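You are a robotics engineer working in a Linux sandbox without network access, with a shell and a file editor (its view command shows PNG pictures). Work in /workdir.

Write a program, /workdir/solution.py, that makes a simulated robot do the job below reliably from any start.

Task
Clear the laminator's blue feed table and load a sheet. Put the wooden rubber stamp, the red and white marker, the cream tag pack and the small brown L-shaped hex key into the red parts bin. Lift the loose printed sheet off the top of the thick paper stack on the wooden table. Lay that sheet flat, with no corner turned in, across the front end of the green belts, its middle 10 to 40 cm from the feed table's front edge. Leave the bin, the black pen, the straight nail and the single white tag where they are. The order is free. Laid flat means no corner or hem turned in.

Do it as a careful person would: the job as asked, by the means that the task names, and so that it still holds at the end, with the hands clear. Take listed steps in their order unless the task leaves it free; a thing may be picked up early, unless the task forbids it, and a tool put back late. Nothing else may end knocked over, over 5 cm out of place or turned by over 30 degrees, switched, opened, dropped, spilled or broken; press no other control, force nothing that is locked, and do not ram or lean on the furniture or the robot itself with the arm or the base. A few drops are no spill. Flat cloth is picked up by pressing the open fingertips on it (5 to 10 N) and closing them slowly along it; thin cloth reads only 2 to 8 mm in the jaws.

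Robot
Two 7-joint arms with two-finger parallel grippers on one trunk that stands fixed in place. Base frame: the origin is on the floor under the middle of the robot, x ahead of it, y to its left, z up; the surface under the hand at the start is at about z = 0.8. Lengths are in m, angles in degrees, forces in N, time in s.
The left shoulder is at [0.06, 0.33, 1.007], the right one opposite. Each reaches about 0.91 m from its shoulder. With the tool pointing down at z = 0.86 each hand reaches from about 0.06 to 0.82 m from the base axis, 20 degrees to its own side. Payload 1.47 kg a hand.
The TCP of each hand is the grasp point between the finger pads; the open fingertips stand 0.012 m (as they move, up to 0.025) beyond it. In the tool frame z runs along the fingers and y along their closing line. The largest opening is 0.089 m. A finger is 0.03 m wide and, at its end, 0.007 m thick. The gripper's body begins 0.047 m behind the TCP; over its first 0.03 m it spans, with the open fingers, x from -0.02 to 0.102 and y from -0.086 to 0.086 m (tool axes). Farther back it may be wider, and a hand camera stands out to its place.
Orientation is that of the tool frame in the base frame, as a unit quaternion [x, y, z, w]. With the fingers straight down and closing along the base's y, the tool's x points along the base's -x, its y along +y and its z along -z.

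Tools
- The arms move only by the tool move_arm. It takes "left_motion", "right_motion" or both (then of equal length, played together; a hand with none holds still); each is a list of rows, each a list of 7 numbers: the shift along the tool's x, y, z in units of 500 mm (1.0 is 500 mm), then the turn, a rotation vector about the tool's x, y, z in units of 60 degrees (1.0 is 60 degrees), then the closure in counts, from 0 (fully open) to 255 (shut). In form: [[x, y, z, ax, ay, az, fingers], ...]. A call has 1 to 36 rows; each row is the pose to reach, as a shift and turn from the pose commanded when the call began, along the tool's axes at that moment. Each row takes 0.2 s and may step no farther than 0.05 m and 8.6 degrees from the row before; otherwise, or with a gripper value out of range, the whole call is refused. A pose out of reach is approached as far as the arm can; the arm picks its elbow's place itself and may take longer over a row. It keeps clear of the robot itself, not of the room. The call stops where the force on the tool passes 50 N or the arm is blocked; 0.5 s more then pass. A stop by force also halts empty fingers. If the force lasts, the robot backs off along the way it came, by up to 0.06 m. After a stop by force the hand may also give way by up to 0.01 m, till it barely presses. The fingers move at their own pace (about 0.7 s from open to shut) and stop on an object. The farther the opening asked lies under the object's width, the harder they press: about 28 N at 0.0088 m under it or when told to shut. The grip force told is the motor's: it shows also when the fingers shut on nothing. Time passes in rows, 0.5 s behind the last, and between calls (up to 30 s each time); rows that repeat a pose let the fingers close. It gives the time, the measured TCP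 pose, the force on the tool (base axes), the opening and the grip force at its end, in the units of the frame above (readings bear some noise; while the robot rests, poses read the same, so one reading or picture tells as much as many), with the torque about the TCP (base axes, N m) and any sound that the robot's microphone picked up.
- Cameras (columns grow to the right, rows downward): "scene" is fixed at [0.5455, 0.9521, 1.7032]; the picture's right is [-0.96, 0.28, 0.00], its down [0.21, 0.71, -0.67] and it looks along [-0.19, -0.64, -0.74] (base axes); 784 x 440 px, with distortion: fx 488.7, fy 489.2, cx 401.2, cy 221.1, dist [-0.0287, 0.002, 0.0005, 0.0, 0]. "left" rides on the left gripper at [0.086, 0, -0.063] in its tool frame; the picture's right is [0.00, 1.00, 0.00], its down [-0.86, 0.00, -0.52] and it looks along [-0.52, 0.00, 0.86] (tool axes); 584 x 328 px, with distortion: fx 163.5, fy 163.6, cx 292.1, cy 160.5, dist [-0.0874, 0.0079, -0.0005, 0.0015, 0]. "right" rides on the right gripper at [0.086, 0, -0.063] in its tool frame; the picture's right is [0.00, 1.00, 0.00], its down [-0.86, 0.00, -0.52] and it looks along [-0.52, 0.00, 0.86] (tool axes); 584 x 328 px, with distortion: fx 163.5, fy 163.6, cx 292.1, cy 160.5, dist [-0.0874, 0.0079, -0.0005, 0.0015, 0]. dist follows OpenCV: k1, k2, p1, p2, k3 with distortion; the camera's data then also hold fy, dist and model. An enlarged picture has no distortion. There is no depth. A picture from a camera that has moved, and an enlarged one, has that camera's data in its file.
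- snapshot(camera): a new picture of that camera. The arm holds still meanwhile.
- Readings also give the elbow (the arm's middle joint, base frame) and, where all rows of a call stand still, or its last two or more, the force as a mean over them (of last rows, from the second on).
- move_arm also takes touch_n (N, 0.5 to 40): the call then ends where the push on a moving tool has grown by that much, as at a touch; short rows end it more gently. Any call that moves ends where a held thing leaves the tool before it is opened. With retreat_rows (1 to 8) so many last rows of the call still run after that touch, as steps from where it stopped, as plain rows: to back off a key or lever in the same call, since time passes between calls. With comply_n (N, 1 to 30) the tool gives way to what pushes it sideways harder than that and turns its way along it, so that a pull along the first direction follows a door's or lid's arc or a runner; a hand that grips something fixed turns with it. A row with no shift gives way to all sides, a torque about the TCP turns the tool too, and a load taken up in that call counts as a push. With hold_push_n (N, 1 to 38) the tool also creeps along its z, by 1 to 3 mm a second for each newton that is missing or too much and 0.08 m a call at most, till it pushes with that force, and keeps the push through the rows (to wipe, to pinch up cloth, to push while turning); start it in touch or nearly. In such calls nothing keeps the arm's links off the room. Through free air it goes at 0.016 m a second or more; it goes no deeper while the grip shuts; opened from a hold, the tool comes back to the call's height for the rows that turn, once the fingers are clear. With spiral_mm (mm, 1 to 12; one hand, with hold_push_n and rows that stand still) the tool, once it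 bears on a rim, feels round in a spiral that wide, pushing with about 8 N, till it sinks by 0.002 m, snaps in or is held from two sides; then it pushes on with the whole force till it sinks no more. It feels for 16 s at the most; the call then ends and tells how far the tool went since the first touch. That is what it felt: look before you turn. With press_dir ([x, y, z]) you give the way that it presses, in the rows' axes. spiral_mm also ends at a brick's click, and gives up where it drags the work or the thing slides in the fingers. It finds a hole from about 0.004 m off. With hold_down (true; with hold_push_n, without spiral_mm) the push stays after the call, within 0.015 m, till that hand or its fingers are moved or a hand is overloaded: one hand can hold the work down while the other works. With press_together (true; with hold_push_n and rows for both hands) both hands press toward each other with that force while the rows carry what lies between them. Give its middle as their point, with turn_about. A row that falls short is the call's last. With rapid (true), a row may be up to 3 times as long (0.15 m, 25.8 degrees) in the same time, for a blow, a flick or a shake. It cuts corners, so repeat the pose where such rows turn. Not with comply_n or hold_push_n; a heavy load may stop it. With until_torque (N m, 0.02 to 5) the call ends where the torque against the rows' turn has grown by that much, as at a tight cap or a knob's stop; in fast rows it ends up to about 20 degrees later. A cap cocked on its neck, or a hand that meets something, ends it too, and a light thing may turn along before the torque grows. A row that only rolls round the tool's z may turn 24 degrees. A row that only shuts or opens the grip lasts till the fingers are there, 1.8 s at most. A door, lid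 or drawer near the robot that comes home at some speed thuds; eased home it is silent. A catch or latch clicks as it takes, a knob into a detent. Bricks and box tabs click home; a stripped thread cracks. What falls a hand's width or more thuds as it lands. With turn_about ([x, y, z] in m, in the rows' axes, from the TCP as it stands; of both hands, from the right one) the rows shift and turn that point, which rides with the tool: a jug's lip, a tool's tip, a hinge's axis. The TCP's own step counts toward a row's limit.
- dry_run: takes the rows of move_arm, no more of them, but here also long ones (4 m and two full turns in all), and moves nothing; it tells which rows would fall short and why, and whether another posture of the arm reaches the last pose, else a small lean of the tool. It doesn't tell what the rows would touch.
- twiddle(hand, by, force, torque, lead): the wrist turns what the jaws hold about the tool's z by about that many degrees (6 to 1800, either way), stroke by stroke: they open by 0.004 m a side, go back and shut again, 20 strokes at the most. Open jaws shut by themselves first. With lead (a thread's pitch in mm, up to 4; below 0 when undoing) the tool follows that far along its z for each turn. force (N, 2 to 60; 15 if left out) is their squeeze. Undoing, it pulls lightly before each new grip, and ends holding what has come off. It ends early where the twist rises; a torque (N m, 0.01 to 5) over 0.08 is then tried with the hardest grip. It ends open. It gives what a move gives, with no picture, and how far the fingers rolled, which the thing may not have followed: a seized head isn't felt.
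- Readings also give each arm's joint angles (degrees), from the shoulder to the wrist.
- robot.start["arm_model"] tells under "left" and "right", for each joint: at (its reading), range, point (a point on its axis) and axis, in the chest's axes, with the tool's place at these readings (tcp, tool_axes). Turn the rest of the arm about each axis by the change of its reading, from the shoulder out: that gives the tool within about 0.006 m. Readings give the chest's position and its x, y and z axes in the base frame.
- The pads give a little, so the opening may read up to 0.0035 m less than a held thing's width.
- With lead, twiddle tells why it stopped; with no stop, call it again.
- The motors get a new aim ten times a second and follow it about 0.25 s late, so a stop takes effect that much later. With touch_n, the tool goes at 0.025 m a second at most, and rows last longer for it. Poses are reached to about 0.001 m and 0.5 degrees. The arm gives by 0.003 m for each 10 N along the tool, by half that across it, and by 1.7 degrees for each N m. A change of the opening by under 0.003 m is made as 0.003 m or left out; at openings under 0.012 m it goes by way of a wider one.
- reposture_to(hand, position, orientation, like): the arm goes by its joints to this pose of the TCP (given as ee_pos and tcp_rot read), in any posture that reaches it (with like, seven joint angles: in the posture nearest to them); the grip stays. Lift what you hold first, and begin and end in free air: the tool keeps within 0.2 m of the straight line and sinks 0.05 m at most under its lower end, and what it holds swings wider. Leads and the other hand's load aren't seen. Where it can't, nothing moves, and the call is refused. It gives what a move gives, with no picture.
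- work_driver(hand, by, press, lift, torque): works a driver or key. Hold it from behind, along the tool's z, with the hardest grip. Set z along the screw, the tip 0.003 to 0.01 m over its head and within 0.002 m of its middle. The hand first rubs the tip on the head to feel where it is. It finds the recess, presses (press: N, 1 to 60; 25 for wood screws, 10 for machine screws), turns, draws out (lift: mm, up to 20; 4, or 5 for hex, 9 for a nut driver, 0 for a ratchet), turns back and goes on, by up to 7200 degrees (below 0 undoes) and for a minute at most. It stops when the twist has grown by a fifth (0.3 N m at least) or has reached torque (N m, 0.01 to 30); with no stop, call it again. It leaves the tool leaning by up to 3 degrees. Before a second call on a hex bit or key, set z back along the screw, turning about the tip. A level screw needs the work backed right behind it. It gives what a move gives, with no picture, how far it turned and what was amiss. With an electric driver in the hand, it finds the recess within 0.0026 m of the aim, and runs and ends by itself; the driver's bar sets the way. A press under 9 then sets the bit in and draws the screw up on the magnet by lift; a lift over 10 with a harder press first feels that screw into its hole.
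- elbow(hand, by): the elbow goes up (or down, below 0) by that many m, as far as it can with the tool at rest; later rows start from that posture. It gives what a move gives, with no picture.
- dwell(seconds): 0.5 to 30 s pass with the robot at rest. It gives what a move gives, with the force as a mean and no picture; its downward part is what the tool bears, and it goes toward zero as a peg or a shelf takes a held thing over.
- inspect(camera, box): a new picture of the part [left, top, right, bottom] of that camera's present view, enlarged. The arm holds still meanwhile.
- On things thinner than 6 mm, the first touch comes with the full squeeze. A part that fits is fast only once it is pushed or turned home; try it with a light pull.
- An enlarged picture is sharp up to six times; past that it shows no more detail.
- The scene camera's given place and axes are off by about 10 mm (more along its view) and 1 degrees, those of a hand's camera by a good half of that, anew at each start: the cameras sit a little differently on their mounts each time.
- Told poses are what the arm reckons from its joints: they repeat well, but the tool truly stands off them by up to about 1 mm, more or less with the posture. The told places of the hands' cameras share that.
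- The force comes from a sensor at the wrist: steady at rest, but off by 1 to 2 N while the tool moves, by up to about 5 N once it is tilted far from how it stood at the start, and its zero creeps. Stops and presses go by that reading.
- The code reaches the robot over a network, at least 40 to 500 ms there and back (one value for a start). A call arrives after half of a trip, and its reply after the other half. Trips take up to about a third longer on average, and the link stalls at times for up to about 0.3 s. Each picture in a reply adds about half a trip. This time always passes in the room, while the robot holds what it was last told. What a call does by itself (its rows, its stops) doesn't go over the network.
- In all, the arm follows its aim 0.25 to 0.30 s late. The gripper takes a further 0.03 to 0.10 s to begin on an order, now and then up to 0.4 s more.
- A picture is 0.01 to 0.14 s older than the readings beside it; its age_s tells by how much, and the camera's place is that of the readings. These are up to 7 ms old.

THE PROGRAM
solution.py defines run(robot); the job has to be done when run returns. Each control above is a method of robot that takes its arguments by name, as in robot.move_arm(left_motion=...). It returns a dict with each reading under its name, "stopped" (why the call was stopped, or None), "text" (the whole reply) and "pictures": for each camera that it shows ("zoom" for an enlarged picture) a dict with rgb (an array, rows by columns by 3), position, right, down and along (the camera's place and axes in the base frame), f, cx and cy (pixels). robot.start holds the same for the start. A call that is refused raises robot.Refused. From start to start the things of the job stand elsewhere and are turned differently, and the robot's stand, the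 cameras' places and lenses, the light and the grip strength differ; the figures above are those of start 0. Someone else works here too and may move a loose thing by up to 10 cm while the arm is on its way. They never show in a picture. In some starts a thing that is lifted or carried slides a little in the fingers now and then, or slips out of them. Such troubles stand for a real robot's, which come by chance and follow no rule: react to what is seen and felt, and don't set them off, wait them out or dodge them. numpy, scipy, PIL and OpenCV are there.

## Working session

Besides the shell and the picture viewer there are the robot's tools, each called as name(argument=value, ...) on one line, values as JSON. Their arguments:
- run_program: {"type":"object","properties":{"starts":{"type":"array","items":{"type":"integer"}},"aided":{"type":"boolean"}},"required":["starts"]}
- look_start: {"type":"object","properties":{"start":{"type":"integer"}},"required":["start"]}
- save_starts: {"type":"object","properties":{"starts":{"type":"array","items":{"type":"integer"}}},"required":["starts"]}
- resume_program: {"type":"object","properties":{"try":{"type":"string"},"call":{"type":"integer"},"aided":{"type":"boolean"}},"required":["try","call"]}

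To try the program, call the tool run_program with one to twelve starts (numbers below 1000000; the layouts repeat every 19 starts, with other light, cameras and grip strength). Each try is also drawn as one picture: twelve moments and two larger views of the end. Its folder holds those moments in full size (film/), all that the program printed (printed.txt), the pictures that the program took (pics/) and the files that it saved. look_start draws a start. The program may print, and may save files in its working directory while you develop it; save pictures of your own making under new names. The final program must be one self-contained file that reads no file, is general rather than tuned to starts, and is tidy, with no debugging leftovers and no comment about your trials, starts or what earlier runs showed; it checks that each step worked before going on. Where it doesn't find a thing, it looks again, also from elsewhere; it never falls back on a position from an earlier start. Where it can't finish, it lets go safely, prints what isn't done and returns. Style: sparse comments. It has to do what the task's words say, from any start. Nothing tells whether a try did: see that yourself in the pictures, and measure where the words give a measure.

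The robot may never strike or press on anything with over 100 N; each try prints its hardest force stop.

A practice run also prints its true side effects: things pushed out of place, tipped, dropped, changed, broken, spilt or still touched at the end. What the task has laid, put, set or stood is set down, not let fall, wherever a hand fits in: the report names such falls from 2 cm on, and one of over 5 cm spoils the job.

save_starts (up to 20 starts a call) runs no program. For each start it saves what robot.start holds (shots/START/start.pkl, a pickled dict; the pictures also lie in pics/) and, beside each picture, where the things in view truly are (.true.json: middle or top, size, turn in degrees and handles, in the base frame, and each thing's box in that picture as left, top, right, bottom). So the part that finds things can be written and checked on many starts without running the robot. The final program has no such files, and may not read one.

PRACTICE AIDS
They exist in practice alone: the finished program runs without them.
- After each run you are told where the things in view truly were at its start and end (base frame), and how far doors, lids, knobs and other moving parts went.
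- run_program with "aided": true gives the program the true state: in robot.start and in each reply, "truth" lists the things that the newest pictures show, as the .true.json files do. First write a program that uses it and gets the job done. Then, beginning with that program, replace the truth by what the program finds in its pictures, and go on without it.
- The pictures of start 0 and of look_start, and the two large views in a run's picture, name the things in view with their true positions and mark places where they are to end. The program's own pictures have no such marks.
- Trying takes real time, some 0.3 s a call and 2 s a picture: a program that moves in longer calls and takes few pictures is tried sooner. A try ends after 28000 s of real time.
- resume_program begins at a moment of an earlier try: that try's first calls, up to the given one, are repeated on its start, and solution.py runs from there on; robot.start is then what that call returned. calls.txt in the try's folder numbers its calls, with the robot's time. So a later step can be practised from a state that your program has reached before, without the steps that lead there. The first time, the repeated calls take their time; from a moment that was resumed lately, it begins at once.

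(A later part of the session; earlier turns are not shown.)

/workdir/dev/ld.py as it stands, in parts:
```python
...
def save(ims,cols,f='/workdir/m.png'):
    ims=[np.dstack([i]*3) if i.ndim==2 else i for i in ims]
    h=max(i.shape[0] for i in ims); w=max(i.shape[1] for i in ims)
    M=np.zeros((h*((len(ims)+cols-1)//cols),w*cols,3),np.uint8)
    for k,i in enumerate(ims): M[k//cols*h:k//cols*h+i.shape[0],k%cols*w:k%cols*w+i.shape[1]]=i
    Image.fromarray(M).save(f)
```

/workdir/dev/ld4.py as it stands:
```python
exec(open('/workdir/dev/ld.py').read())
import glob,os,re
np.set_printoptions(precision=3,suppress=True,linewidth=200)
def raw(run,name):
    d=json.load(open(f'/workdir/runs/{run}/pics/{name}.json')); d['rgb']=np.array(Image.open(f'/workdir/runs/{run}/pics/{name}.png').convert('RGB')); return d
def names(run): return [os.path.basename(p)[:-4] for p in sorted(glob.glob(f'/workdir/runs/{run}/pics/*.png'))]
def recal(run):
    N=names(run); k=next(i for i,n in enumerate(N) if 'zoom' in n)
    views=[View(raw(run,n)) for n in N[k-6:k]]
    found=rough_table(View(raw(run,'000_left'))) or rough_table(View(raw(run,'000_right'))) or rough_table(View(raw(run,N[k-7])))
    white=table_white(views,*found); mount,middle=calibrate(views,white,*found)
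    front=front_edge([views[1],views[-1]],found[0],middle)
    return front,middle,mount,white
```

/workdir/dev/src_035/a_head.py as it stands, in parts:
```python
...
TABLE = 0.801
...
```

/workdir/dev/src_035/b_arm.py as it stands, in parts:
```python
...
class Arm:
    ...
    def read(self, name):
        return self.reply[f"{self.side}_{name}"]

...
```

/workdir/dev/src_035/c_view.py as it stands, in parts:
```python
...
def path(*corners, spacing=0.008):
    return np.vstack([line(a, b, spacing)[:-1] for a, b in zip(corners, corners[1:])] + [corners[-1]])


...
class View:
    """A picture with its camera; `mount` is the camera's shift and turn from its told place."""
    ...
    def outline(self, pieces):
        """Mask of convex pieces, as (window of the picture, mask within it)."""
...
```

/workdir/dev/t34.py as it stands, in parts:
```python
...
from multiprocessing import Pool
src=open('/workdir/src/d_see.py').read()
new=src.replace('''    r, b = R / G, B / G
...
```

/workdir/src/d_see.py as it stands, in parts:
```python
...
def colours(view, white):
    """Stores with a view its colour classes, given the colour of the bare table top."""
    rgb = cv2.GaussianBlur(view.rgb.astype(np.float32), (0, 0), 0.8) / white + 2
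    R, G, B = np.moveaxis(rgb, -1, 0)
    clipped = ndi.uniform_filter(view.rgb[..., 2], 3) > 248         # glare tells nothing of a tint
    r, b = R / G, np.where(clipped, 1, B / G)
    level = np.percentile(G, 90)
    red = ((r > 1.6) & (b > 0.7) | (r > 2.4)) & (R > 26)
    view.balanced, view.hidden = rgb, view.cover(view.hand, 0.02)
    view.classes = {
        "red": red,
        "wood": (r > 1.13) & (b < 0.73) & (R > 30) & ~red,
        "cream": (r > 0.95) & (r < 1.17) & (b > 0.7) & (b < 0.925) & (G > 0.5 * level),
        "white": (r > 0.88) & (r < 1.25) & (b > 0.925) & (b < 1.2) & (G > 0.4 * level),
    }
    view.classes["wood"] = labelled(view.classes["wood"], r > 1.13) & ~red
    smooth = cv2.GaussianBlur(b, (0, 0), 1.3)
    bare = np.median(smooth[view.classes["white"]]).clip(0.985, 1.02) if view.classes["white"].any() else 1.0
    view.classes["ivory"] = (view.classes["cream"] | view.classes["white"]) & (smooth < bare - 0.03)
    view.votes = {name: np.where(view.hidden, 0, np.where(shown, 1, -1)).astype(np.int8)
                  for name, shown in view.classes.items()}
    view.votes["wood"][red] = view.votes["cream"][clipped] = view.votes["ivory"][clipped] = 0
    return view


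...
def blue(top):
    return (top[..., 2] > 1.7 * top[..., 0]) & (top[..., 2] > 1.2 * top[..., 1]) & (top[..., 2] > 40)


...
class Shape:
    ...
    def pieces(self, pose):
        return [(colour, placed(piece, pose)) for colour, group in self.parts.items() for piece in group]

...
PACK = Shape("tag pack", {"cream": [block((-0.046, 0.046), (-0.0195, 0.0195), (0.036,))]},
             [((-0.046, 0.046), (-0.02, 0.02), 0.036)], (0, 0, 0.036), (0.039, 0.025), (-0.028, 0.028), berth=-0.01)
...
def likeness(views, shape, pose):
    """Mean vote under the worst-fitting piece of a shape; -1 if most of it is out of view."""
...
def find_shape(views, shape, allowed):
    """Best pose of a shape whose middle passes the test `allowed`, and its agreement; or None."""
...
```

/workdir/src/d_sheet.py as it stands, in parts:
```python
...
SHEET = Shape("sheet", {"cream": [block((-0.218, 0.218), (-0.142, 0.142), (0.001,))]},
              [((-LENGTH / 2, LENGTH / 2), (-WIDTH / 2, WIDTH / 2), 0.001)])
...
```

run_program(starts=[249,250,251,252,253,254,260,261,263,264,265,266])

```text
start 249: the program ran to its end; ended at 480 s after 279 calls; force stops 0; side effects: none; picture: runs/038_start249/film.png
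truly, at the start (base frame, m): rubber stamp middle [0.509, 0.171, 0.84], turned -124.0 degrees; parts bin middle [0.73, 0.11, 0.864], turned 0.0 degrees; hex key middle [0.501, 0.019, 0.803], turned 103.0 degrees; outsize tag pack middle [0.326, 0.111, 0.819], turned 101.0 degrees; marker pen middle [0.403, -0.043, 0.809], turned -14.0 degrees; printed sheet middle [0.395, 0.711, 1.048], its own corners [[0.2, 0.905, 1.048], [0.291, 0.457, 1.048], [0.59, 0.518, 1.048], [0.499, 0.966, 1.048]], 100% lying open; feed belts top [0.44, 0.115, 0.802], turned -90.0 degrees
truly, at the end (base frame, m): rubber stamp middle [0.718, 0.063, 0.844], turned -65.0 degrees; parts bin middle [0.73, 0.11, 0.864], turned 0.0 degrees; outsize tag pack middle [0.759, 0.156, 0.827], turned 122.0 degrees; marker pen middle [0.722, 0.106, 0.813], turned -53.0 degrees; printed sheet middle [0.439, 0.115, 0.802], its own corners [[0.292, 0.347, 0.802], [0.28, -0.109, 0.802], [0.585, -0.117, 0.802], [0.597, 0.34, 0.802]], 100% lying open; feed belts top [0.44, 0.115, 0.802], turned -90.0 degrees; printed sheet bundle middle [0.394, 0.741, 1.032], turned -79.0 degrees; printed sheet bundle middle [0.395, 0.741, 1.009], turned -78.0 degrees; printed sheet bundle middle [0.396, 0.741, 0.987], turned -79.0 degrees; printed sheet bundle middle [0.395, 0.741, 0.964], turned -79.0 degrees; printed sheet bundle middle [0.395, 0.741, 0.941], turned -79.0 degrees
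truly, parts that move: front belt roller turns from 0 (shut) to 360 (open) degrees: 0 at the start, 0 to 0 on the way, 0 at the end; side guide slides from 0 (shut) to 30 (open) mm: 0 at the start, 0 to 0 on the way, 0 at the end; guide clamp screw turns from 0 (shut) to 180 (open) degrees: 0 at the start, 0 to 0 on the way, 0 at the end; knee stop slides from 0 (shut) to 8 (open) mm: 0 at the start, 0 to 0 on the way, 0 at the end; conveyor belts slides from 0 (shut) to 500000 (open) mm: 0 at the start, 0 to 0 on the way, 0 at the end
Trying again: the fingers met something beside the hex key.
Trying again: there is no room for the hand round the tag pack.
Stopped: the sheet is not in sight on the stack.
Not done: the sheet is not laid.

start 250: the program ran to its end; ended at 357 s after 179 calls; force stops 0; side effects: none; picture: runs/038_start250/film.png
truly, at the start (base frame, m): rubber stamp middle [0.53, 0.07, 0.84], turned -90.0 degrees; parts bin middle [0.73, 0.11, 0.864], turned 0.0 degrees; hex key middle [0.432, 0.107, 0.803], turned -90.0 degrees; outsize tag pack middle [0.32, 0.17, 0.819], turned -90.0 degrees; marker pen middle [0.44, -0.02, 0.809], turned 0.0 degrees; printed sheet middle [0.395, 0.711, 1.048], its own corners [[0.2, 0.905, 1.048], [0.291, 0.457, 1.048], [0.59, 0.518, 1.048], [0.499, 0.966, 1.048]], 100% lying open; feed belts top [0.44, 0.115, 0.802], turned -90.0 degrees; front belt roller middle [0.254, 0.116, 0.774], turned to 0.0 degrees (shut 0.0, open 360.0); guide clamp screw middle [0.5, 0.488, 0.859], turned to 0.0 degrees (shut 0.0, open 180.0)
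truly, at the end (base frame, m): rubber stamp middle [0.714, 0.045, 0.844], turned -11.0 degrees; parts bin middle [0.73, 0.11, 0.864], turned 0.0 degrees; outsize tag pack middle [0.723, 0.1, 0.836], turned 180.0 degrees; marker pen middle [0.74, 0.121, 0.817], turned -62.0 degrees; printed sheet middle [0.434, 0.115, 0.802], its own corners [[0.279, 0.342, 0.802], [0.283, -0.115, 0.802], [0.588, -0.112, 0.802], [0.584, 0.345, 0.802]], 100% lying open; feed belts top [0.44, 0.115, 0.802], turned -90.0 degrees; front belt roller middle [0.254, 0.116, 0.774], turned to 0.0 degrees (shut 0.0, open 360.0)
truly, parts that move: front belt roller turns from 0 (shut) to 360 (open) degrees: 0 at the start, 0 to 0 on the way, 0 at the end; guide clamp screw turns from 0 (shut) to 180 (open) degrees: 0 at the start, 0 to 0 on the way, 0 at the end; side guide slides from 0 (shut) to 30 (open) mm: 0 at the start, 0 to 0 on the way, 0 at the end; knee stop slides from 0 (shut) to 8 (open) mm: 0 at the start, 0 to 0 on the way, 0 at the end; conveyor belts slides from 0 (shut) to 500000 (open) mm: 0 at the start, 0 to 0 on the way, 0 at the end
Done.

start 251: the program ran to its end; ended at 338 s after 187 calls; force stops 0; side effects: none; picture: runs/038_start251/film.png
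truly, at the start (base frame, m): rubber stamp middle [0.563, 0.269, 0.84], turned -76.0 degrees; parts bin middle [0.73, 0.16, 0.864], turned 0.0 degrees; hex key middle [0.417, 0.071, 0.803], turned -66.0 degrees; outsize tag pack middle [0.524, 0.213, 0.819], turned -26.0 degrees; marker pen middle [0.396, -0.002, 0.809], turned -171.0 degrees; printed sheet middle [0.395, 0.761, 1.048], its own corners [[0.2, 0.955, 1.048], [0.291, 0.507, 1.048], [0.59, 0.568, 1.048], [0.499, 1.016, 1.048]], 100% lying open; feed belts top [0.44, 0.165, 0.802], turned -90.0 degrees; front belt roller middle [0.254, 0.166, 0.774], turned to 0.0 degrees (shut 0.0, open 360.0)
truly, at the end (base frame, m): rubber stamp middle [0.712, 0.096, 0.844], turned -5.0 degrees; parts bin middle [0.73, 0.16, 0.864], turned 0.0 degrees; outsize tag pack middle [0.721, 0.154, 0.837], turned 0.0 degrees; marker pen middle [0.733, 0.169, 0.814], turned -60.0 degrees; printed sheet middle [0.422, 0.166, 0.802], its own corners [[0.258, 0.387, 0.802], [0.282, -0.07, 0.802], [0.586, -0.054, 0.802], [0.563, 0.402, 0.802]], 100% lying open; feed belts top [0.44, 0.165, 0.802], turned -90.0 degrees; front belt roller middle [0.254, 0.166, 0.774], turned to 0.0 degrees (shut 0.0, open 360.0)
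truly, parts that move: front belt roller turns from 0 (shut) to 360 (open) degrees: 0 at the start, 0 to 0 on the way, 0 at the end; side guide slides from 0 (shut) to 30 (open) mm: 0 at the start, 0 to 0 on the way, 0 at the end; guide clamp screw turns from 0 (shut) to 180 (open) degrees: 0 at the start, 0 to 0 on the way, 0 at the end; knee stop slides from 0 (shut) to 8 (open) mm: 0 at the start, 0 to 0 on the way, 0 at the end; conveyor belts slides from 0 (shut) to 500000 (open) mm: 0 at the start, 0 to 0 on the way, 0 at the end
Done.

start 252: the program ran to its end; ended at 397 s after 183 calls; force stops 0; side effects: none; picture: runs/038_start252/film.png
truly, at the start (base frame, m): rubber stamp middle [0.502, 0.271, 0.84], turned -150.0 degrees; parts bin middle [0.73, 0.16, 0.864], turned 0.0 degrees; hex key middle [0.423, 0.274, 0.803], turned -165.0 degrees; outsize tag pack middle [0.367, 0.372, 0.819], turned 165.0 degrees; marker pen middle [0.381, 0.019, 0.809], turned -6.0 degrees; printed sheet middle [0.395, 0.761, 1.048], its own corners [[0.2, 0.955, 1.048], [0.291, 0.507, 1.048], [0.59, 0.568, 1.048], [0.499, 1.016, 1.048]], 100% lying open; feed belts top [0.44, 0.165, 0.802], turned -90.0 degrees; front belt roller middle [0.254, 0.166, 0.774], turned to 0.0 degrees (shut 0.0, open 360.0)
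truly, at the end (base frame, m): rubber stamp middle [0.706, 0.152, 0.852], turned -178.0 degrees; parts bin middle [0.73, 0.16, 0.864], turned 0.0 degrees; hex key middle [0.728, 0.201, 0.807], turned 153.0 degrees; outsize tag pack middle [0.73, 0.112, 0.833], turned 180.0 degrees; marker pen middle [0.74, 0.174, 0.818], turned -60.0 degrees; printed sheet middle [0.431, 0.165, 0.802], its own corners [[0.274, 0.39, 0.802], [0.283, -0.067, 0.802], [0.588, -0.06, 0.802], [0.579, 0.397, 0.802]], 100% lying open; feed belts top [0.44, 0.165, 0.802], turned -90.0 degrees; front belt roller middle [0.254, 0.166, 0.774], turned to 0.0 degrees (shut 0.0, open 360.0)
truly, parts that move: front belt roller turns from 0 (shut) to 360 (open) degrees: 0 at the start, 0 to 0 on the way, 0 at the end; side guide slides from 0 (shut) to 30 (open) mm: 0 at the start, 0 to 0 on the way, 0 at the end; guide clamp screw turns from 0 (shut) to 180 (open) degrees: 0 at the start, 0 to 0 on the way, 0 at the end; conveyor belts slides from 0 (shut) to 500000 (open) mm: 0 at the start, 0 to 0 on the way, 0 at the end; knee stop slides from 0 (shut) to 8 (open) mm: 0 at the start, 0 to 0 on the way, 0 at the end
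Done.

start 253: the program ran to its end; ended at 351 s after 182 calls; force stops 0; side effects: none; picture: runs/038_start253/film.png
truly, at the start (base frame, m): rubber stamp middle [0.53, 0.12, 0.84], turned -90.0 degrees; parts bin middle [0.73, 0.16, 0.864], turned 0.0 degrees; hex key middle [0.432, 0.157, 0.803], turned -90.0 degrees; outsize tag pack middle [0.32, 0.22, 0.819], turned -90.0 degrees; marker pen middle [0.44, 0.03, 0.809], turned 0.0 degrees; printed sheet middle [0.395, 0.761, 1.048], its own corners [[0.2, 0.955, 1.048], [0.291, 0.507, 1.048], [0.59, 0.568, 1.048], [0.499, 1.016, 1.048]], 100% lying open; feed belts top [0.44, 0.165, 0.802], turned -90.0 degrees; guide clamp screw middle [0.5, 0.538, 0.859], turned to 0.0 degrees (shut 0.0, open 180.0); blank tag middle [0.487, 0.461, 0.8], its own corners [[0.434, 0.471, 0.8], [0.443, 0.43, 0.8], [0.539, 0.451, 0.8], [0.53, 0.492, 0.8]], 100% lying open
truly, at the end (base frame, m): rubber stamp middle [0.708, 0.151, 0.853], turned -179.0 degrees; parts bin middle [0.73, 0.16, 0.864], turned 0.0 degrees; hex key middle [0.745, 0.196, 0.807], turned -97.0 degrees; outsize tag pack middle [0.729, 0.112, 0.834], turned -3.0 degrees; marker pen middle [0.735, 0.169, 0.817], turned -59.0 degrees; printed sheet middle [0.438, 0.164, 0.802], its own corners [[0.288, 0.394, 0.802], [0.283, -0.063, 0.802], [0.588, -0.066, 0.802], [0.593, 0.391, 0.802]], 100% lying open; feed belts top [0.44, 0.165, 0.802], turned -90.0 degrees; front belt roller middle [0.254, 0.166, 0.774], turned to 0.0 degrees (shut 0.0, open 360.0)
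truly, parts that move: guide clamp screw turns from 0 (shut) to 180 (open) degrees: 0 at the start, 0 to 0 on the way, 0 at the end; front belt roller turns from 0 (shut) to 360 (open) degrees: 0 at the start, 0 to 0 on the way, 0 at the end; side guide slides from 0 (shut) to 30 (open) mm: 0 at the start, 0 to 0 on the way, 0 at the end; conveyor belts slides from 0 (shut) to 500000 (open) mm: 0 at the start, 0 to 0 on the way, 0 at the end
Done.

start 254: the program ran to its end; ended at 402 s after 203 calls; force stops 0; side effects: none; picture: runs/038_start254/film.png
truly, at the start (base frame, m): rubber stamp middle [0.545, 0.161, 0.84], turned 123.0 degrees; parts bin middle [0.73, 0.11, 0.864], turned 0.0 degrees; hex key middle [0.362, 0.023, 0.803], turned 131.0 degrees; outsize tag pack middle [0.433, 0.321, 0.819], turned 9.0 degrees; marker pen middle [0.447, 0.181, 0.809], turned 3.0 degrees; printed sheet middle [0.395, 0.711, 1.048], its own corners [[0.2, 0.905, 1.048], [0.291, 0.457, 1.048], [0.59, 0.518, 1.048], [0.499, 0.966, 1.048]], 100% lying open; feed belts top [0.44, 0.115, 0.802], turned -90.0 degrees; printed sheet bundle middle [0.394, 0.741, 1.032], turned -79.0 degrees; printed sheet bundle middle [0.395, 0.741, 1.009], turned -78.0 degrees; printed sheet bundle middle [0.396, 0.741, 0.987], turned -79.0 degrees; printed sheet bundle middle [0.395, 0.742, 0.964], turned -79.0 degrees
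truly, at the end (base frame, m): rubber stamp middle [0.72, 0.058, 0.844], turned 114.0 degrees; parts bin middle [0.73, 0.11, 0.864], turned 0.0 degrees; outsize tag pack middle [0.745, 0.135, 0.833], turned 16.0 degrees; marker pen middle [0.723, 0.103, 0.814], turned -51.0 degrees; printed sheet middle [0.438, 0.116, 0.802], its own corners [[0.288, 0.346, 0.802], [0.283, -0.111, 0.802], [0.588, -0.114, 0.802], [0.593, 0.343, 0.802]], 100% lying open; feed belts top [0.44, 0.115, 0.802], turned -90.0 degrees; front belt roller middle [0.254, 0.116, 0.774], turned to 0.0 degrees (shut 0.0, open 360.0)
truly, parts that move: front belt roller turns from 0 (shut) to 360 (open) degrees: 0 at the start, 0 to 0 on the way, 0 at the end; side guide slides from 0 (shut) to 30 (open) mm: 0 at the start, 0 to 0 on the way, 0 at the end; guide clamp screw turns from 0 (shut) to 180 (open) degrees: 0 at the start, 0 to 0 on the way, 0 at the end; conveyor belts slides from 0 (shut) to 500000 (open) mm: 0 at the start, 0 to 0 on the way, 0 at the end
Trying again: the tag pack slipped out.
Done.

start 260: the program ran to its end; ended at 316 s after 172 calls; force stops 0; side effects: none; picture: runs/038_start260/film.png
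truly, at the start (base frame, m): rubber stamp middle [0.522, 0.218, 0.84], turned 151.0 degrees; parts bin middle [0.78, 0.06, 0.864], turned 0.0 degrees; hex key middle [0.363, 0.067, 0.803], turned -172.0 degrees; outsize tag pack middle [0.493, 0.125, 0.819], turned -165.0 degrees; marker pen middle [0.555, -0.089, 0.809], turned -27.0 degrees; printed sheet middle [0.445, 0.661, 1.048], its own corners [[0.25, 0.855, 1.048], [0.341, 0.407, 1.048], [0.64, 0.468, 1.048], [0.549, 0.916, 1.048]], 100% lying open; feed belts top [0.49, 0.065, 0.802], turned -90.0 degrees; front belt roller middle [0.304, 0.066, 0.774], turned to 0.0 degrees (shut 0.0, open 360.0)
truly, at the end (base frame, m): rubber stamp middle [0.767, 0.007, 0.844], turned 116.0 degrees; parts bin middle [0.78, 0.06, 0.864], turned 0.0 degrees; outsize tag pack middle [0.774, 0.078, 0.823], turned 140.0 degrees; marker pen middle [0.829, 0.04, 0.817], turned -98.0 degrees; printed sheet middle [0.424, 0.065, 0.802], its own corners [[0.275, 0.296, 0.802], [0.268, -0.161, 0.802], [0.573, -0.166, 0.802], [0.58, 0.291, 0.802]], 100% lying open; feed belts top [0.49, 0.065, 0.802], turned -90.0 degrees; front belt roller middle [0.304, 0.066, 0.774], turned to 0.0 degrees (shut 0.0, open 360.0)
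truly, parts that move: front belt roller turns from 0 (shut) to 360 (open) degrees: 0 at the start, 0 to 0 on the way, 0 at the end; side guide slides from 0 (shut) to 30 (open) mm: 0 at the start, 0 to 0 on the way, 0 at the end; guide clamp screw turns from 0 (shut) to 180 (open) degrees: 0 at the start, 0 to 0 on the way, 0 at the end; knee stop slides from 0 (shut) to 8 (open) mm: 0 at the start, 0 to 0 on the way, 0 at the end; conveyor belts slides from 0 (shut) to 500000 (open) mm: 0 at the start, 0 to 0 on the way, 0 at the end
Done.

start 261: the program ran to its end; ended at 379 s after 204 calls; force stops 0; side effects: none; picture: runs/038_start261/film.png
truly, at the start (base frame, m): rubber stamp middle [0.492, 0.156, 0.84], turned 6.0 degrees; parts bin middle [0.73, 0.16, 0.864], turned 0.0 degrees; hex key middle [0.444, 0.373, 0.803], turned -96.0 degrees; outsize tag pack middle [0.394, 0.22, 0.819], turned 22.0 degrees; marker pen middle [0.548, 0.03, 0.809], turned 1.0 degrees; printed sheet middle [0.395, 0.761, 1.048], its own corners [[0.2, 0.955, 1.048], [0.291, 0.507, 1.048], [0.59, 0.568, 1.048], [0.499, 1.016, 1.048]], 100% lying open; feed belts top [0.44, 0.165, 0.802], turned -90.0 degrees; front belt roller middle [0.254, 0.166, 0.774], turned to 0.0 degrees (shut 0.0, open 360.0)
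truly, at the end (base frame, m): rubber stamp middle [0.752, 0.204, 0.844], turned -62.0 degrees; parts bin middle [0.73, 0.16, 0.864], turned 0.0 degrees; outsize tag pack middle [0.721, 0.118, 0.834], turned 2.0 degrees; marker pen middle [0.739, 0.163, 0.817], turned -62.0 degrees; printed sheet middle [0.429, 0.165, 0.802], its own corners [[0.271, 0.39, 0.802], [0.282, -0.067, 0.802], [0.587, -0.06, 0.802], [0.576, 0.397, 0.802]], 100% lying open; feed belts top [0.44, 0.165, 0.802], turned -90.0 degrees; front belt roller middle [0.254, 0.166, 0.774], turned to 0.0 degrees (shut 0.0, open 360.0)
truly, parts that move: front belt roller turns from 0 (shut) to 360 (open) degrees: 0 at the start, 0 to 0 on the way, 0 at the end; side guide slides from 0 (shut) to 30 (open) mm: 0 at the start, 0 to 0 on the way, 0 at the end; guide clamp screw turns from 0 (shut) to 180 (open) degrees: 0 at the start, 0 to 0 on the way, 0 at the end; knee stop slides from 0 (shut) to 8 (open) mm: 0 at the start, 0 to 0 on the way, 0 at the end; conveyor belts slides from 0 (shut) to 500000 (open) mm: 0 at the start, 0 to 0 on the way, 0 at the end
Done.

start 263: the program ran to its end; ended at 312 s after 178 calls; force stops 0; side effects: none; picture: runs/038_start263/film.png
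truly, at the start (base frame, m): rubber stamp middle [0.53, 0.12, 0.84], turned -90.0 degrees; parts bin middle [0.73, 0.16, 0.864], turned 0.0 degrees; hex key middle [0.432, 0.157, 0.803], turned -90.0 degrees; outsize tag pack middle [0.32, 0.22, 0.819], turned -90.0 degrees; marker pen middle [0.44, 0.03, 0.809], turned 0.0 degrees; printed sheet middle [0.395, 0.761, 1.048], its own corners [[0.2, 0.955, 1.048], [0.291, 0.507, 1.048], [0.59, 0.568, 1.048], [0.499, 1.016, 1.048]], 100% lying open; feed belts top [0.44, 0.165, 0.802], turned -90.0 degrees; guide clamp screw middle [0.5, 0.538, 0.859], turned to 0.0 degrees (shut 0.0, open 180.0); blank tag middle [0.487, 0.461, 0.8], its own corners [[0.434, 0.471, 0.8], [0.443, 0.43, 0.8], [0.539, 0.451, 0.8], [0.53, 0.492, 0.8]], 100% lying open; front belt roller middle [0.254, 0.166, 0.774], turned to 0.0 degrees (shut 0.0, open 360.0); pen cap middle [0.551, 0.443, 0.805], turned -89.0 degrees
truly, at the end (base frame, m): rubber stamp middle [0.752, 0.206, 0.847], turned -59.0 degrees; parts bin middle [0.73, 0.16, 0.864], turned 0.0 degrees; outsize tag pack middle [0.722, 0.115, 0.835], turned 179.0 degrees; marker pen middle [0.735, 0.16, 0.816], turned -64.0 degrees; printed sheet middle [0.444, 0.164, 0.802], its own corners [[0.301, 0.399, 0.802], [0.281, -0.058, 0.802], [0.586, -0.071, 0.802], [0.606, 0.386, 0.802]], 100% lying open; feed belts top [0.44, 0.165, 0.802], turned -90.0 degrees; front belt roller middle [0.254, 0.166, 0.774], turned to 0.0 degrees (shut 0.0, open 360.0)
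truly, parts that move: guide clamp screw turns from 0 (shut) to 180 (open) degrees: 0 at the start, 0 to 0 on the way, 0 at the end; front belt roller turns from 0 (shut) to 360 (open) degrees: 0 at the start, 0 to 0 on the way, 0 at the end; side guide slides from 0 (shut) to 30 (open) mm: 0 at the start, 0 to 0 on the way, 0 at the end; knee stop slides from 0 (shut) to 8 (open) mm: 0 at the start, 0 to 0 on the way, 0 at the end; conveyor belts slides from 0 (shut) to 500000 (open) mm: 0 at the start, 0 to 0 on the way, 0 at the end
Done.

start 264: the program ran to its end; ended at 416 s after 235 calls; force stops 0; side effects: none; picture: runs/038_start264/film.png
truly, at the start (base frame, m): rubber stamp middle [0.425, 0.182, 0.84], turned -6.0 degrees; parts bin middle [0.73, 0.11, 0.864], turned 0.0 degrees; hex key middle [0.432, 0.016, 0.803], turned 179.0 degrees; outsize tag pack middle [0.47, 0.277, 0.819], turned 170.0 degrees; marker pen middle [0.354, -0.059, 0.809], turned 4.0 degrees; printed sheet middle [0.395, 0.711, 1.048], its own corners [[0.2, 0.905, 1.048], [0.291, 0.457, 1.048], [0.59, 0.518, 1.048], [0.499, 0.966, 1.048]], 100% lying open; feed belts top [0.44, 0.115, 0.802], turned -90.0 degrees; front belt roller middle [0.254, 0.116, 0.774], turned to 0.0 degrees (shut 0.0, open 360.0)
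truly, at the end (base frame, m): rubber stamp middle [0.776, 0.177, 0.846], turned 122.0 degrees; parts bin middle [0.73, 0.11, 0.864], turned 0.0 degrees; outsize tag pack middle [0.737, 0.104, 0.823], turned 124.0 degrees; marker pen middle [0.753, 0.135, 0.818], turned -53.0 degrees; printed sheet middle [0.436, 0.114, 0.802], its own corners [[0.281, 0.341, 0.802], [0.285, -0.116, 0.802], [0.59, -0.114, 0.802], [0.586, 0.343, 0.802]], 100% lying open; feed belts top [0.44, 0.115, 0.802], turned -90.0 degrees; front belt roller middle [0.254, 0.116, 0.774], turned to 0.0 degrees (shut 0.0, open 360.0)
truly, parts that move: front belt roller turns from 0 (shut) to 360 (open) degrees: 0 at the start, 0 to 0 on the way, 0 at the end; side guide slides from 0 (shut) to 30 (open) mm: 0 at the start, 0 to 0 on the way, 0 at the end; guide clamp screw turns from 0 (shut) to 180 (open) degrees: 0 at the start, 0 to 0 on the way, 0 at the end; knee stop slides from 0 (shut) to 8 (open) mm: 0 at the start, 0 to 0 on the way, 0 at the end; conveyor belts slides from 0 (shut) to 500000 (open) mm: 0 at the start, 0 to 0 on the way, 0 at the end
Trying again: the marker slipped out.
Trying again: the tag pack slipped out.
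Done.

start 265: the program ran to its end; ended at 402 s after 182 calls; force stops 0; side effects: none; picture: runs/038_start265/film.png
truly, at the start (base frame, m): rubber stamp middle [0.53, 0.07, 0.84], turned -90.0 degrees; parts bin middle [0.73, 0.11, 0.864], turned 0.0 degrees; hex key middle [0.432, 0.108, 0.803], turned -90.0 degrees; outsize tag pack middle [0.32, 0.17, 0.819], turned -90.0 degrees; marker pen middle [0.44, -0.02, 0.809], turned 0.0 degrees; printed sheet middle [0.395, 0.711, 1.048], its own corners [[0.2, 0.905, 1.048], [0.291, 0.457, 1.048], [0.59, 0.518, 1.048], [0.499, 0.966, 1.048]], 100% lying open; feed belts top [0.44, 0.115, 0.802], turned -90.0 degrees; guide clamp screw middle [0.5, 0.488, 0.859], turned to 0.0 degrees (shut 0.0, open 180.0); blank tag middle [0.486, 0.411, 0.8], its own corners [[0.434, 0.421, 0.8], [0.443, 0.38, 0.8], [0.539, 0.401, 0.8], [0.53, 0.442, 0.8]], 100% lying open; front belt roller middle [0.254, 0.116, 0.774], turned to 0.0 degrees (shut 0.0, open 360.0)
truly, at the end (base frame, m): rubber stamp middle [0.73, 0.144, 0.847], turned -62.0 degrees; parts bin middle [0.73, 0.11, 0.864], turned 0.0 degrees; outsize tag pack middle [0.732, 0.1, 0.823], turned 127.0 degrees; marker pen middle [0.777, 0.133, 0.816], turned 103.0 degrees; printed sheet middle [0.438, 0.113, 0.802], its own corners [[0.288, 0.344, 0.802], [0.283, -0.113, 0.802], [0.588, -0.117, 0.802], [0.593, 0.34, 0.802]], 100% lying open; feed belts top [0.44, 0.115, 0.802], turned -90.0 degrees; front belt roller middle [0.254, 0.116, 0.774], turned to 0.0 degrees (shut 0.0, open 360.0)
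truly, parts that move: guide clamp screw turns from 0 (shut) to 180 (open) degrees: 0 at the start, 0 to 0 on the way, 0 at the end; front belt roller turns from 0 (shut) to 360 (open) degrees: 0 at the start, 0 to 0 on the way, 0 at the end; side guide slides from 0 (shut) to 30 (open) mm: 0 at the start, 0 to 0 on the way, 0 at the end; conveyor belts slides from 0 (shut) to 500000 (open) mm: 0 at the start, 0 to 0 on the way, 0 at the end
Done.

start 266: the program ran to its end; ended at 360 s after 206 calls; force stops 0; side effects: none; picture: runs/038_start266/film.png
truly, at the start (base frame, m): rubber stamp middle [0.51, -0.108, 0.84], turned -102.0 degrees; parts bin middle [0.73, 0.11, 0.864], turned 0.0 degrees; hex key middle [0.545, 0.225, 0.803], turned 74.0 degrees; outsize tag pack middle [0.335, -0.037, 0.819], turned -83.0 degrees; marker pen middle [0.44, -0.02, 0.809], turned 0.0 degrees; printed sheet middle [0.395, 0.711, 1.048], its own corners [[0.2, 0.905, 1.048], [0.291, 0.457, 1.048], [0.59, 0.518, 1.048], [0.499, 0.966, 1.048]], 100% lying open; feed belts top [0.44, 0.115, 0.802], turned -90.0 degrees
truly, at the end (base frame, m): rubber stamp middle [0.769, 0.177, 0.845], turned -63.0 degrees; parts bin middle [0.73, 0.11, 0.864], turned 0.0 degrees; hex key middle [0.765, 0.138, 0.807], turned -15.0 degrees; outsize tag pack middle [0.737, 0.098, 0.823], turned -51.0 degrees; marker pen middle [0.748, 0.128, 0.813], turned -49.0 degrees; printed sheet middle [0.432, 0.114, 0.802], its own corners [[0.275, 0.339, 0.802], [0.285, -0.118, 0.802], [0.589, -0.111, 0.802], [0.58, 0.346, 0.802]], 100% lying open; feed belts top [0.44, 0.115, 0.802], turned -90.0 degrees; front belt roller middle [0.254, 0.116, 0.774], turned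 to 0.0 degrees (shut 0.0, open 360.0)
truly, parts that move: front belt roller turns from 0 (shut) to 360 (open) degrees: 0 at the start, 0 to 0 on the way, 0 at the end; side guide slides from 0 (shut) to 30 (open) mm: 0 at the start, 0 to 0 on the way, 0 at the end; guide clamp screw turns from 0 (shut) to 180 (open) degrees: 0 at the start, 0 to 0 on the way, 0 at the end; conveyor belts slides from 0 (shut) to 500000 (open) mm: 0 at the start, 0 to 0 on the way, 0 at the end; knee stop slides from 0 (shut) to 8 (open) mm: 0 at the start, 0 to 0 on the way, 0 at the end
Trying again: the tag pack slipped out.
Done.
```

```bash
cd /workdir && cat > dev/t36.py <<'EOF'
exec(open('/workdir/dev/ld4.py').read())
run='038_start249'; f,m,mount,white=recal(run); print(f,m,white)
N=names(run); print(' '.join(N))
Z=[n for n in N if 'zoom' in n][-2:]
ims=[]
vs=[colours(View(raw(run,n),mount),white) for n in Z]
pose=np.array([0.439,0.115,TABLE,88.5])
for v in vs:
    im=v.rgb//2; im[v.votes['cream']>0]=(255,255,0); im[v.votes['cream']==0]=(255,0,255)
    ims+= [v.rgb,im]
    w,mk=v.outline([p for c,p in SHEET.pieces(pose)]); b=v.balanced[w][mk]
    print(likeness([v],SHEET,pose),'r',np.percentile(b[:,0]/b[:,1],[10,50,90]),'b',np.percentile(b[:,2]/b[:,1],[10,50,90]),np.median(v.rgb[w][mk],0))
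save(ims,2)
EOF
python3 dev/t36.py
```

```text
0.19200000000000006 0.1157252940947348 [1.089 1.    0.932]
000_left 000_right 000_scene 006_left 011_left 015_left 019_left 024_left 028_left 030_zoom 037_zoom 038_zoom 043_zoom 044_zoom 049_zoom 054_zoom 059_zoom 064_zoom 077_zoom 081_zoom 082_zoom 088_zoom 096_zoom 101_zoom 116_left 125_zoom 128_zoom 129_zoom 135_zoom 140_zoom 152_left 162_zoom 166_zoom 167_zoom 172_zoom 176_zoom 177_zoom 181_zoom 185_zoom 190_zoom 200_left 208_zoom 211_zoom 212_zoom 218_zoom 222_zoom 223_zoom 228_zoom 232_zoom 235_zoom 239_zoom 240_zoom 245_zoom 252_zoom 263_left 271_zoom 276_zoom 277_zoom 282_zoom 286_left 306_zoom 311_zoom 315_left 318_left 321_left
-0.7830955189991764 r [0.918 0.923 0.961] b [0.882 0.892 0.96 ] [255. 253. 211.]
0.1775606892792755 r [0.924 0.955 1.017] b [0.879 0.89  0.927] [255. 245. 203.]
```

View /workdir/m.png

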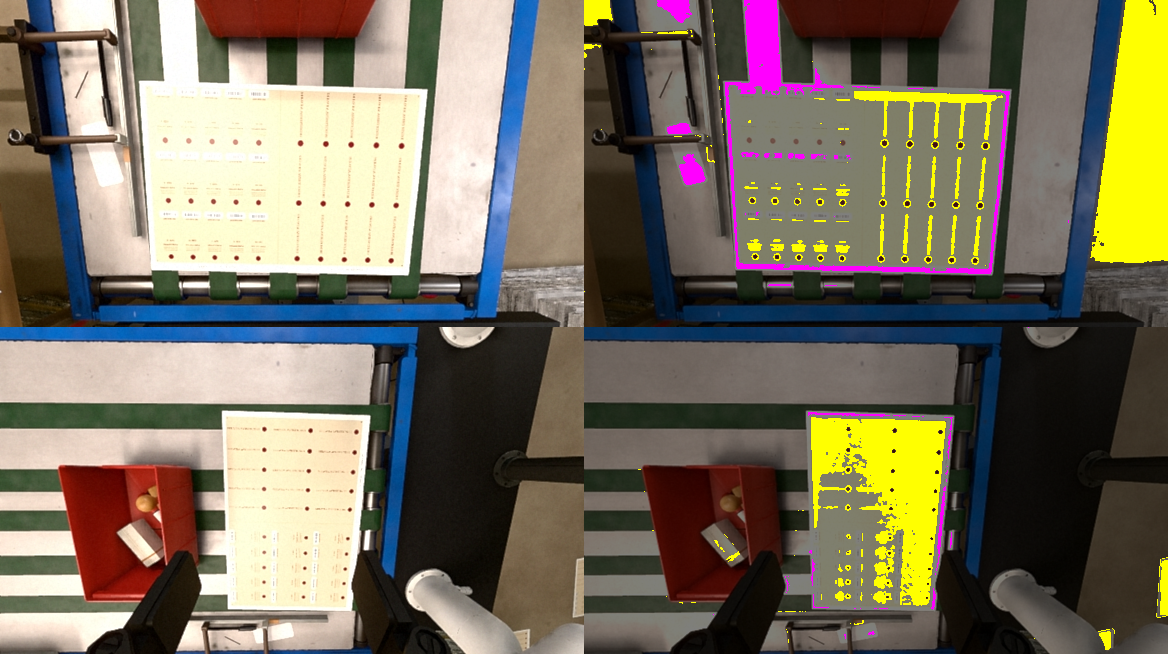

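```bash
cd /workdir && cat > dev/t37.py <<'EOF'
exec(open('/workdir/dev/ld4.py').read())
run='038_start249'; f,m,mount,white=recal(run)
ims=[]
for n in '064 162 172 176 181 185 190 208 218 228 232 235 245 252 271'.split():
    v=colours(View(raw(run,n+'_zoom'),mount),white); im=v.rgb.copy()
    e=v.votes['cream']>0; im[e&~ndi.binary_erosion(e)]=(255,0,255)
    im=cv2.resize(im,(300,169),interpolation=cv2.INTER_AREA); cv2.putText(im,n,(3,14),0,0.5,(255,255,0),1); ims.append(im)
save(ims,5)
EOF
python3 dev/t37.py
```

```text
(no output)
```

View /workdir/m.png

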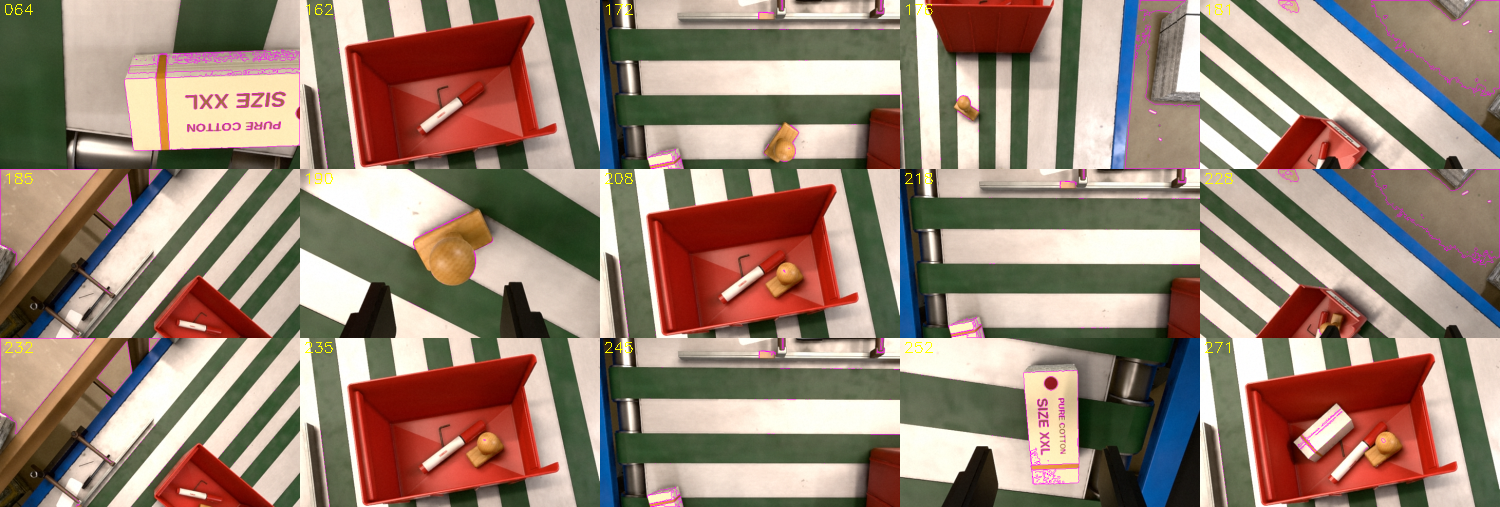

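```bash
cd /workdir && cp src/d_see.py dev/d_see_037.py && python3 - <<'EOF'
p='src/d_see.py'; s=open(p).read()
old=s[s.index("    clipped = ndi.uniform_filter"):s.index("    level = np.percentile")]
s=s.replace(old,'''    # In glare a clipped blue tells nothing of a tint, and a clipped red is judged by the blue.
    full_red, full_green, full_blue = np.moveaxis(cv2.blur(view.rgb, (3, 3)) > 248, -1, 0)
    b = np.where(full_blue, 1, B / G)
    r = np.maximum(R / G, full_red * (1.5 - 0.5 * b))
''')
s=s.replace('''(b > 0.7) & (b < 0.925) & (G > 0.5 * level)''','''(b > 0.7) & (b < 0.925 + 0.03 * full_green) & (G > 0.5 * level)''')
s=s.replace('[clipped]','[full_blue]')
open(p,'w').write(s)
EOF
sed -n 10,34p src/d_see.py
cat > dev/t38.py <<'EOF'
exec(open('/workdir/dev/ld4.py').read())
from multiprocessing import Pool
G2=dict(globals()); exec(open('/workdir/dev/d_see_037.py').read(),G2); colours_old=G2['colours']
def one(run):
    f,m,mount,white=recal(run)
    N=[n for n in names(run) if 'zoom' in n]
    al=lambda p:p[0]>f+0.02 and -0.37<p[1]-m<0.245 and (abs(p[0]-f-0.54)>0.075 or abs(p[1]-m)>0.118)
    vs=[colours(View(raw(run,n),mount),white) for n in N[:3]]
    r=find_shape(vs,PACK,al)
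    if not r: return (999,run,white,None)
    px=[]
    for v in vs:
        w,mk=v.outline([p for c,p in PACK.pieces(r[0])])
        if mk.sum()>300: px.append(np.percentile(v.rgb[w][mk],70,axis=0))
    px=np.max(px,0)
    return (round(px[2]/white[2]),run,white.round(2).tolist(),px.tolist(),round(likeness(vs,PACK,r[0]),2))
if __name__=='__main__':
    runs={d.split('_')[-1]:os.path.basename(d) for d in sorted(glob.glob('/workdir/runs/03[35678]_*')+glob.glob('/workdir/runs/026_*'))}
    with Pool() as p: R=sorted(p.map(one,list(runs.values()),1),key=lambda r:-r[0])
    print(len(R),np.percentile([r[0] for r in R],[0,10,50,90,100]))
    for x in R[:10]+R[-3:]: print(x)
EOF
time python3 dev/t38.py
```

```text
def colours(view, white):
    """Stores with a view its colour classes, given the colour of the bare table top."""
    rgb = cv2.GaussianBlur(view.rgb.astype(np.float32), (0, 0), 0.8) / white + 2
    R, G, B = np.moveaxis(rgb, -1, 0)
    # In glare a clipped blue tells nothing of a tint, and a clipped red is judged by the blue.
    full_red, full_green, full_blue = np.moveaxis(cv2.blur(view.rgb, (3, 3)) > 248, -1, 0)
    b = np.where(full_blue, 1, B / G)
    r = np.maximum(R / G, full_red * (1.5 - 0.5 * b))
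    level = np.percentile(G, 90)
    red = ((r > 1.6) & (b > 0.7) | (r > 2.4)) & (R > 26)
    view.balanced, view.hidden = rgb, view.cover(view.hand, 0.02)
    view.classes = {
        "red": red,
        "wood": (r > 1.13) & (b < 0.73) & (R > 30) & ~red,
        "cream": (r > 0.95) & (r < 1.17) & (b > 0.7) & (b < 0.925 + 0.03 * full_green) & (G > 0.5 * level),
        "white": (r > 0.88) & (r < 1.25) & (b > 0.925) & (b < 1.2) & (G > 0.4 * level),
    }
    view.classes["wood"] = labelled(view.classes["wood"], r > 1.13) & ~red
    smooth = cv2.GaussianBlur(b, (0, 0), 1.3)
    bare = np.median(smooth[view.classes["white"]]).clip(0.985, 1.02) if view.classes["white"].any() else 1.0
    view.classes["ivory"] = (view.classes["cream"] | view.classes["white"]) & (smooth < bare - 0.03)
    view.votes = {name: np.where(view.hidden, 0, np.where(shown, 1, -1)).astype(np.int8)
                  for name, shown in view.classes.items()}
    view.votes["wood"][red] = view.votes["cream"][full_blue] = view.votes["ivory"][full_blue] = 0
    return view
72 [114.  142.1 165.5 198.  224. ]
(224, '026_start147', [1.0099999904632568, 1.0, 1.0299999713897705], [255.0, 255.0, 230.0], np.float64(0.84))
(220, '036_start234', [1.0199999809265137, 1.0, 1.0399999618530273], [255.0, 255.0, 229.0], np.float64(0.88))
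(214, '038_start249', [1.090000033378601, 1.0, 0.9300000071525574], [255.0, 251.0, 199.0], np.float64(0.83))
(210, '036_start231', [1.0, 1.0, 1.0399999618530273], [255.0, 250.0, 219.0], np.float64(0.84))
(206, '035_start196', [1.0399999618530273, 1.0, 0.9599999785423279], [255.0, 245.0, 198.0], np.float64(0.86))
(201, '035_start188', [0.9599999785423279, 1.0, 1.0700000524520874], [239.0, 237.0, 215.0], np.float64(0.85))
(199, '033_start155', [1.0499999523162842, 1.0, 1.0], [255.0, 238.0, 199.0], np.float64(0.84))
(198, '035_start191', [1.0700000524520874, 1.0, 1.0], [255.0, 236.0, 198.0], np.float64(0.86))
(198, '038_start261', [1.0800000429153442, 1.0, 1.0299999713897705], [255.0, 237.0, 203.0], np.float64(0.82))
(193, '033_start184', [0.9900000095367432, 1.0, 1.0499999523162842], [238.0, 230.0, 202.0], np.float64(0.87))
(133, '038_start264', [1.0399999618530273, 1.0, 1.0199999809265137], [175.0, 161.0, 135.0], np.float64(0.85))
(116, '026_start140', [1.0099999904632568, 1.0, 1.0299999713897705], [148.0, 140.0, 119.0], np.float64(0.81))
(114, '038_start254', [0.9800000190734863, 1.0, 1.0700000524520874], [145.0, 141.0, 122.0], np.float64(0.86))
real	0m22.091s
user	0m41.751s
sys	0m1.465s
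```

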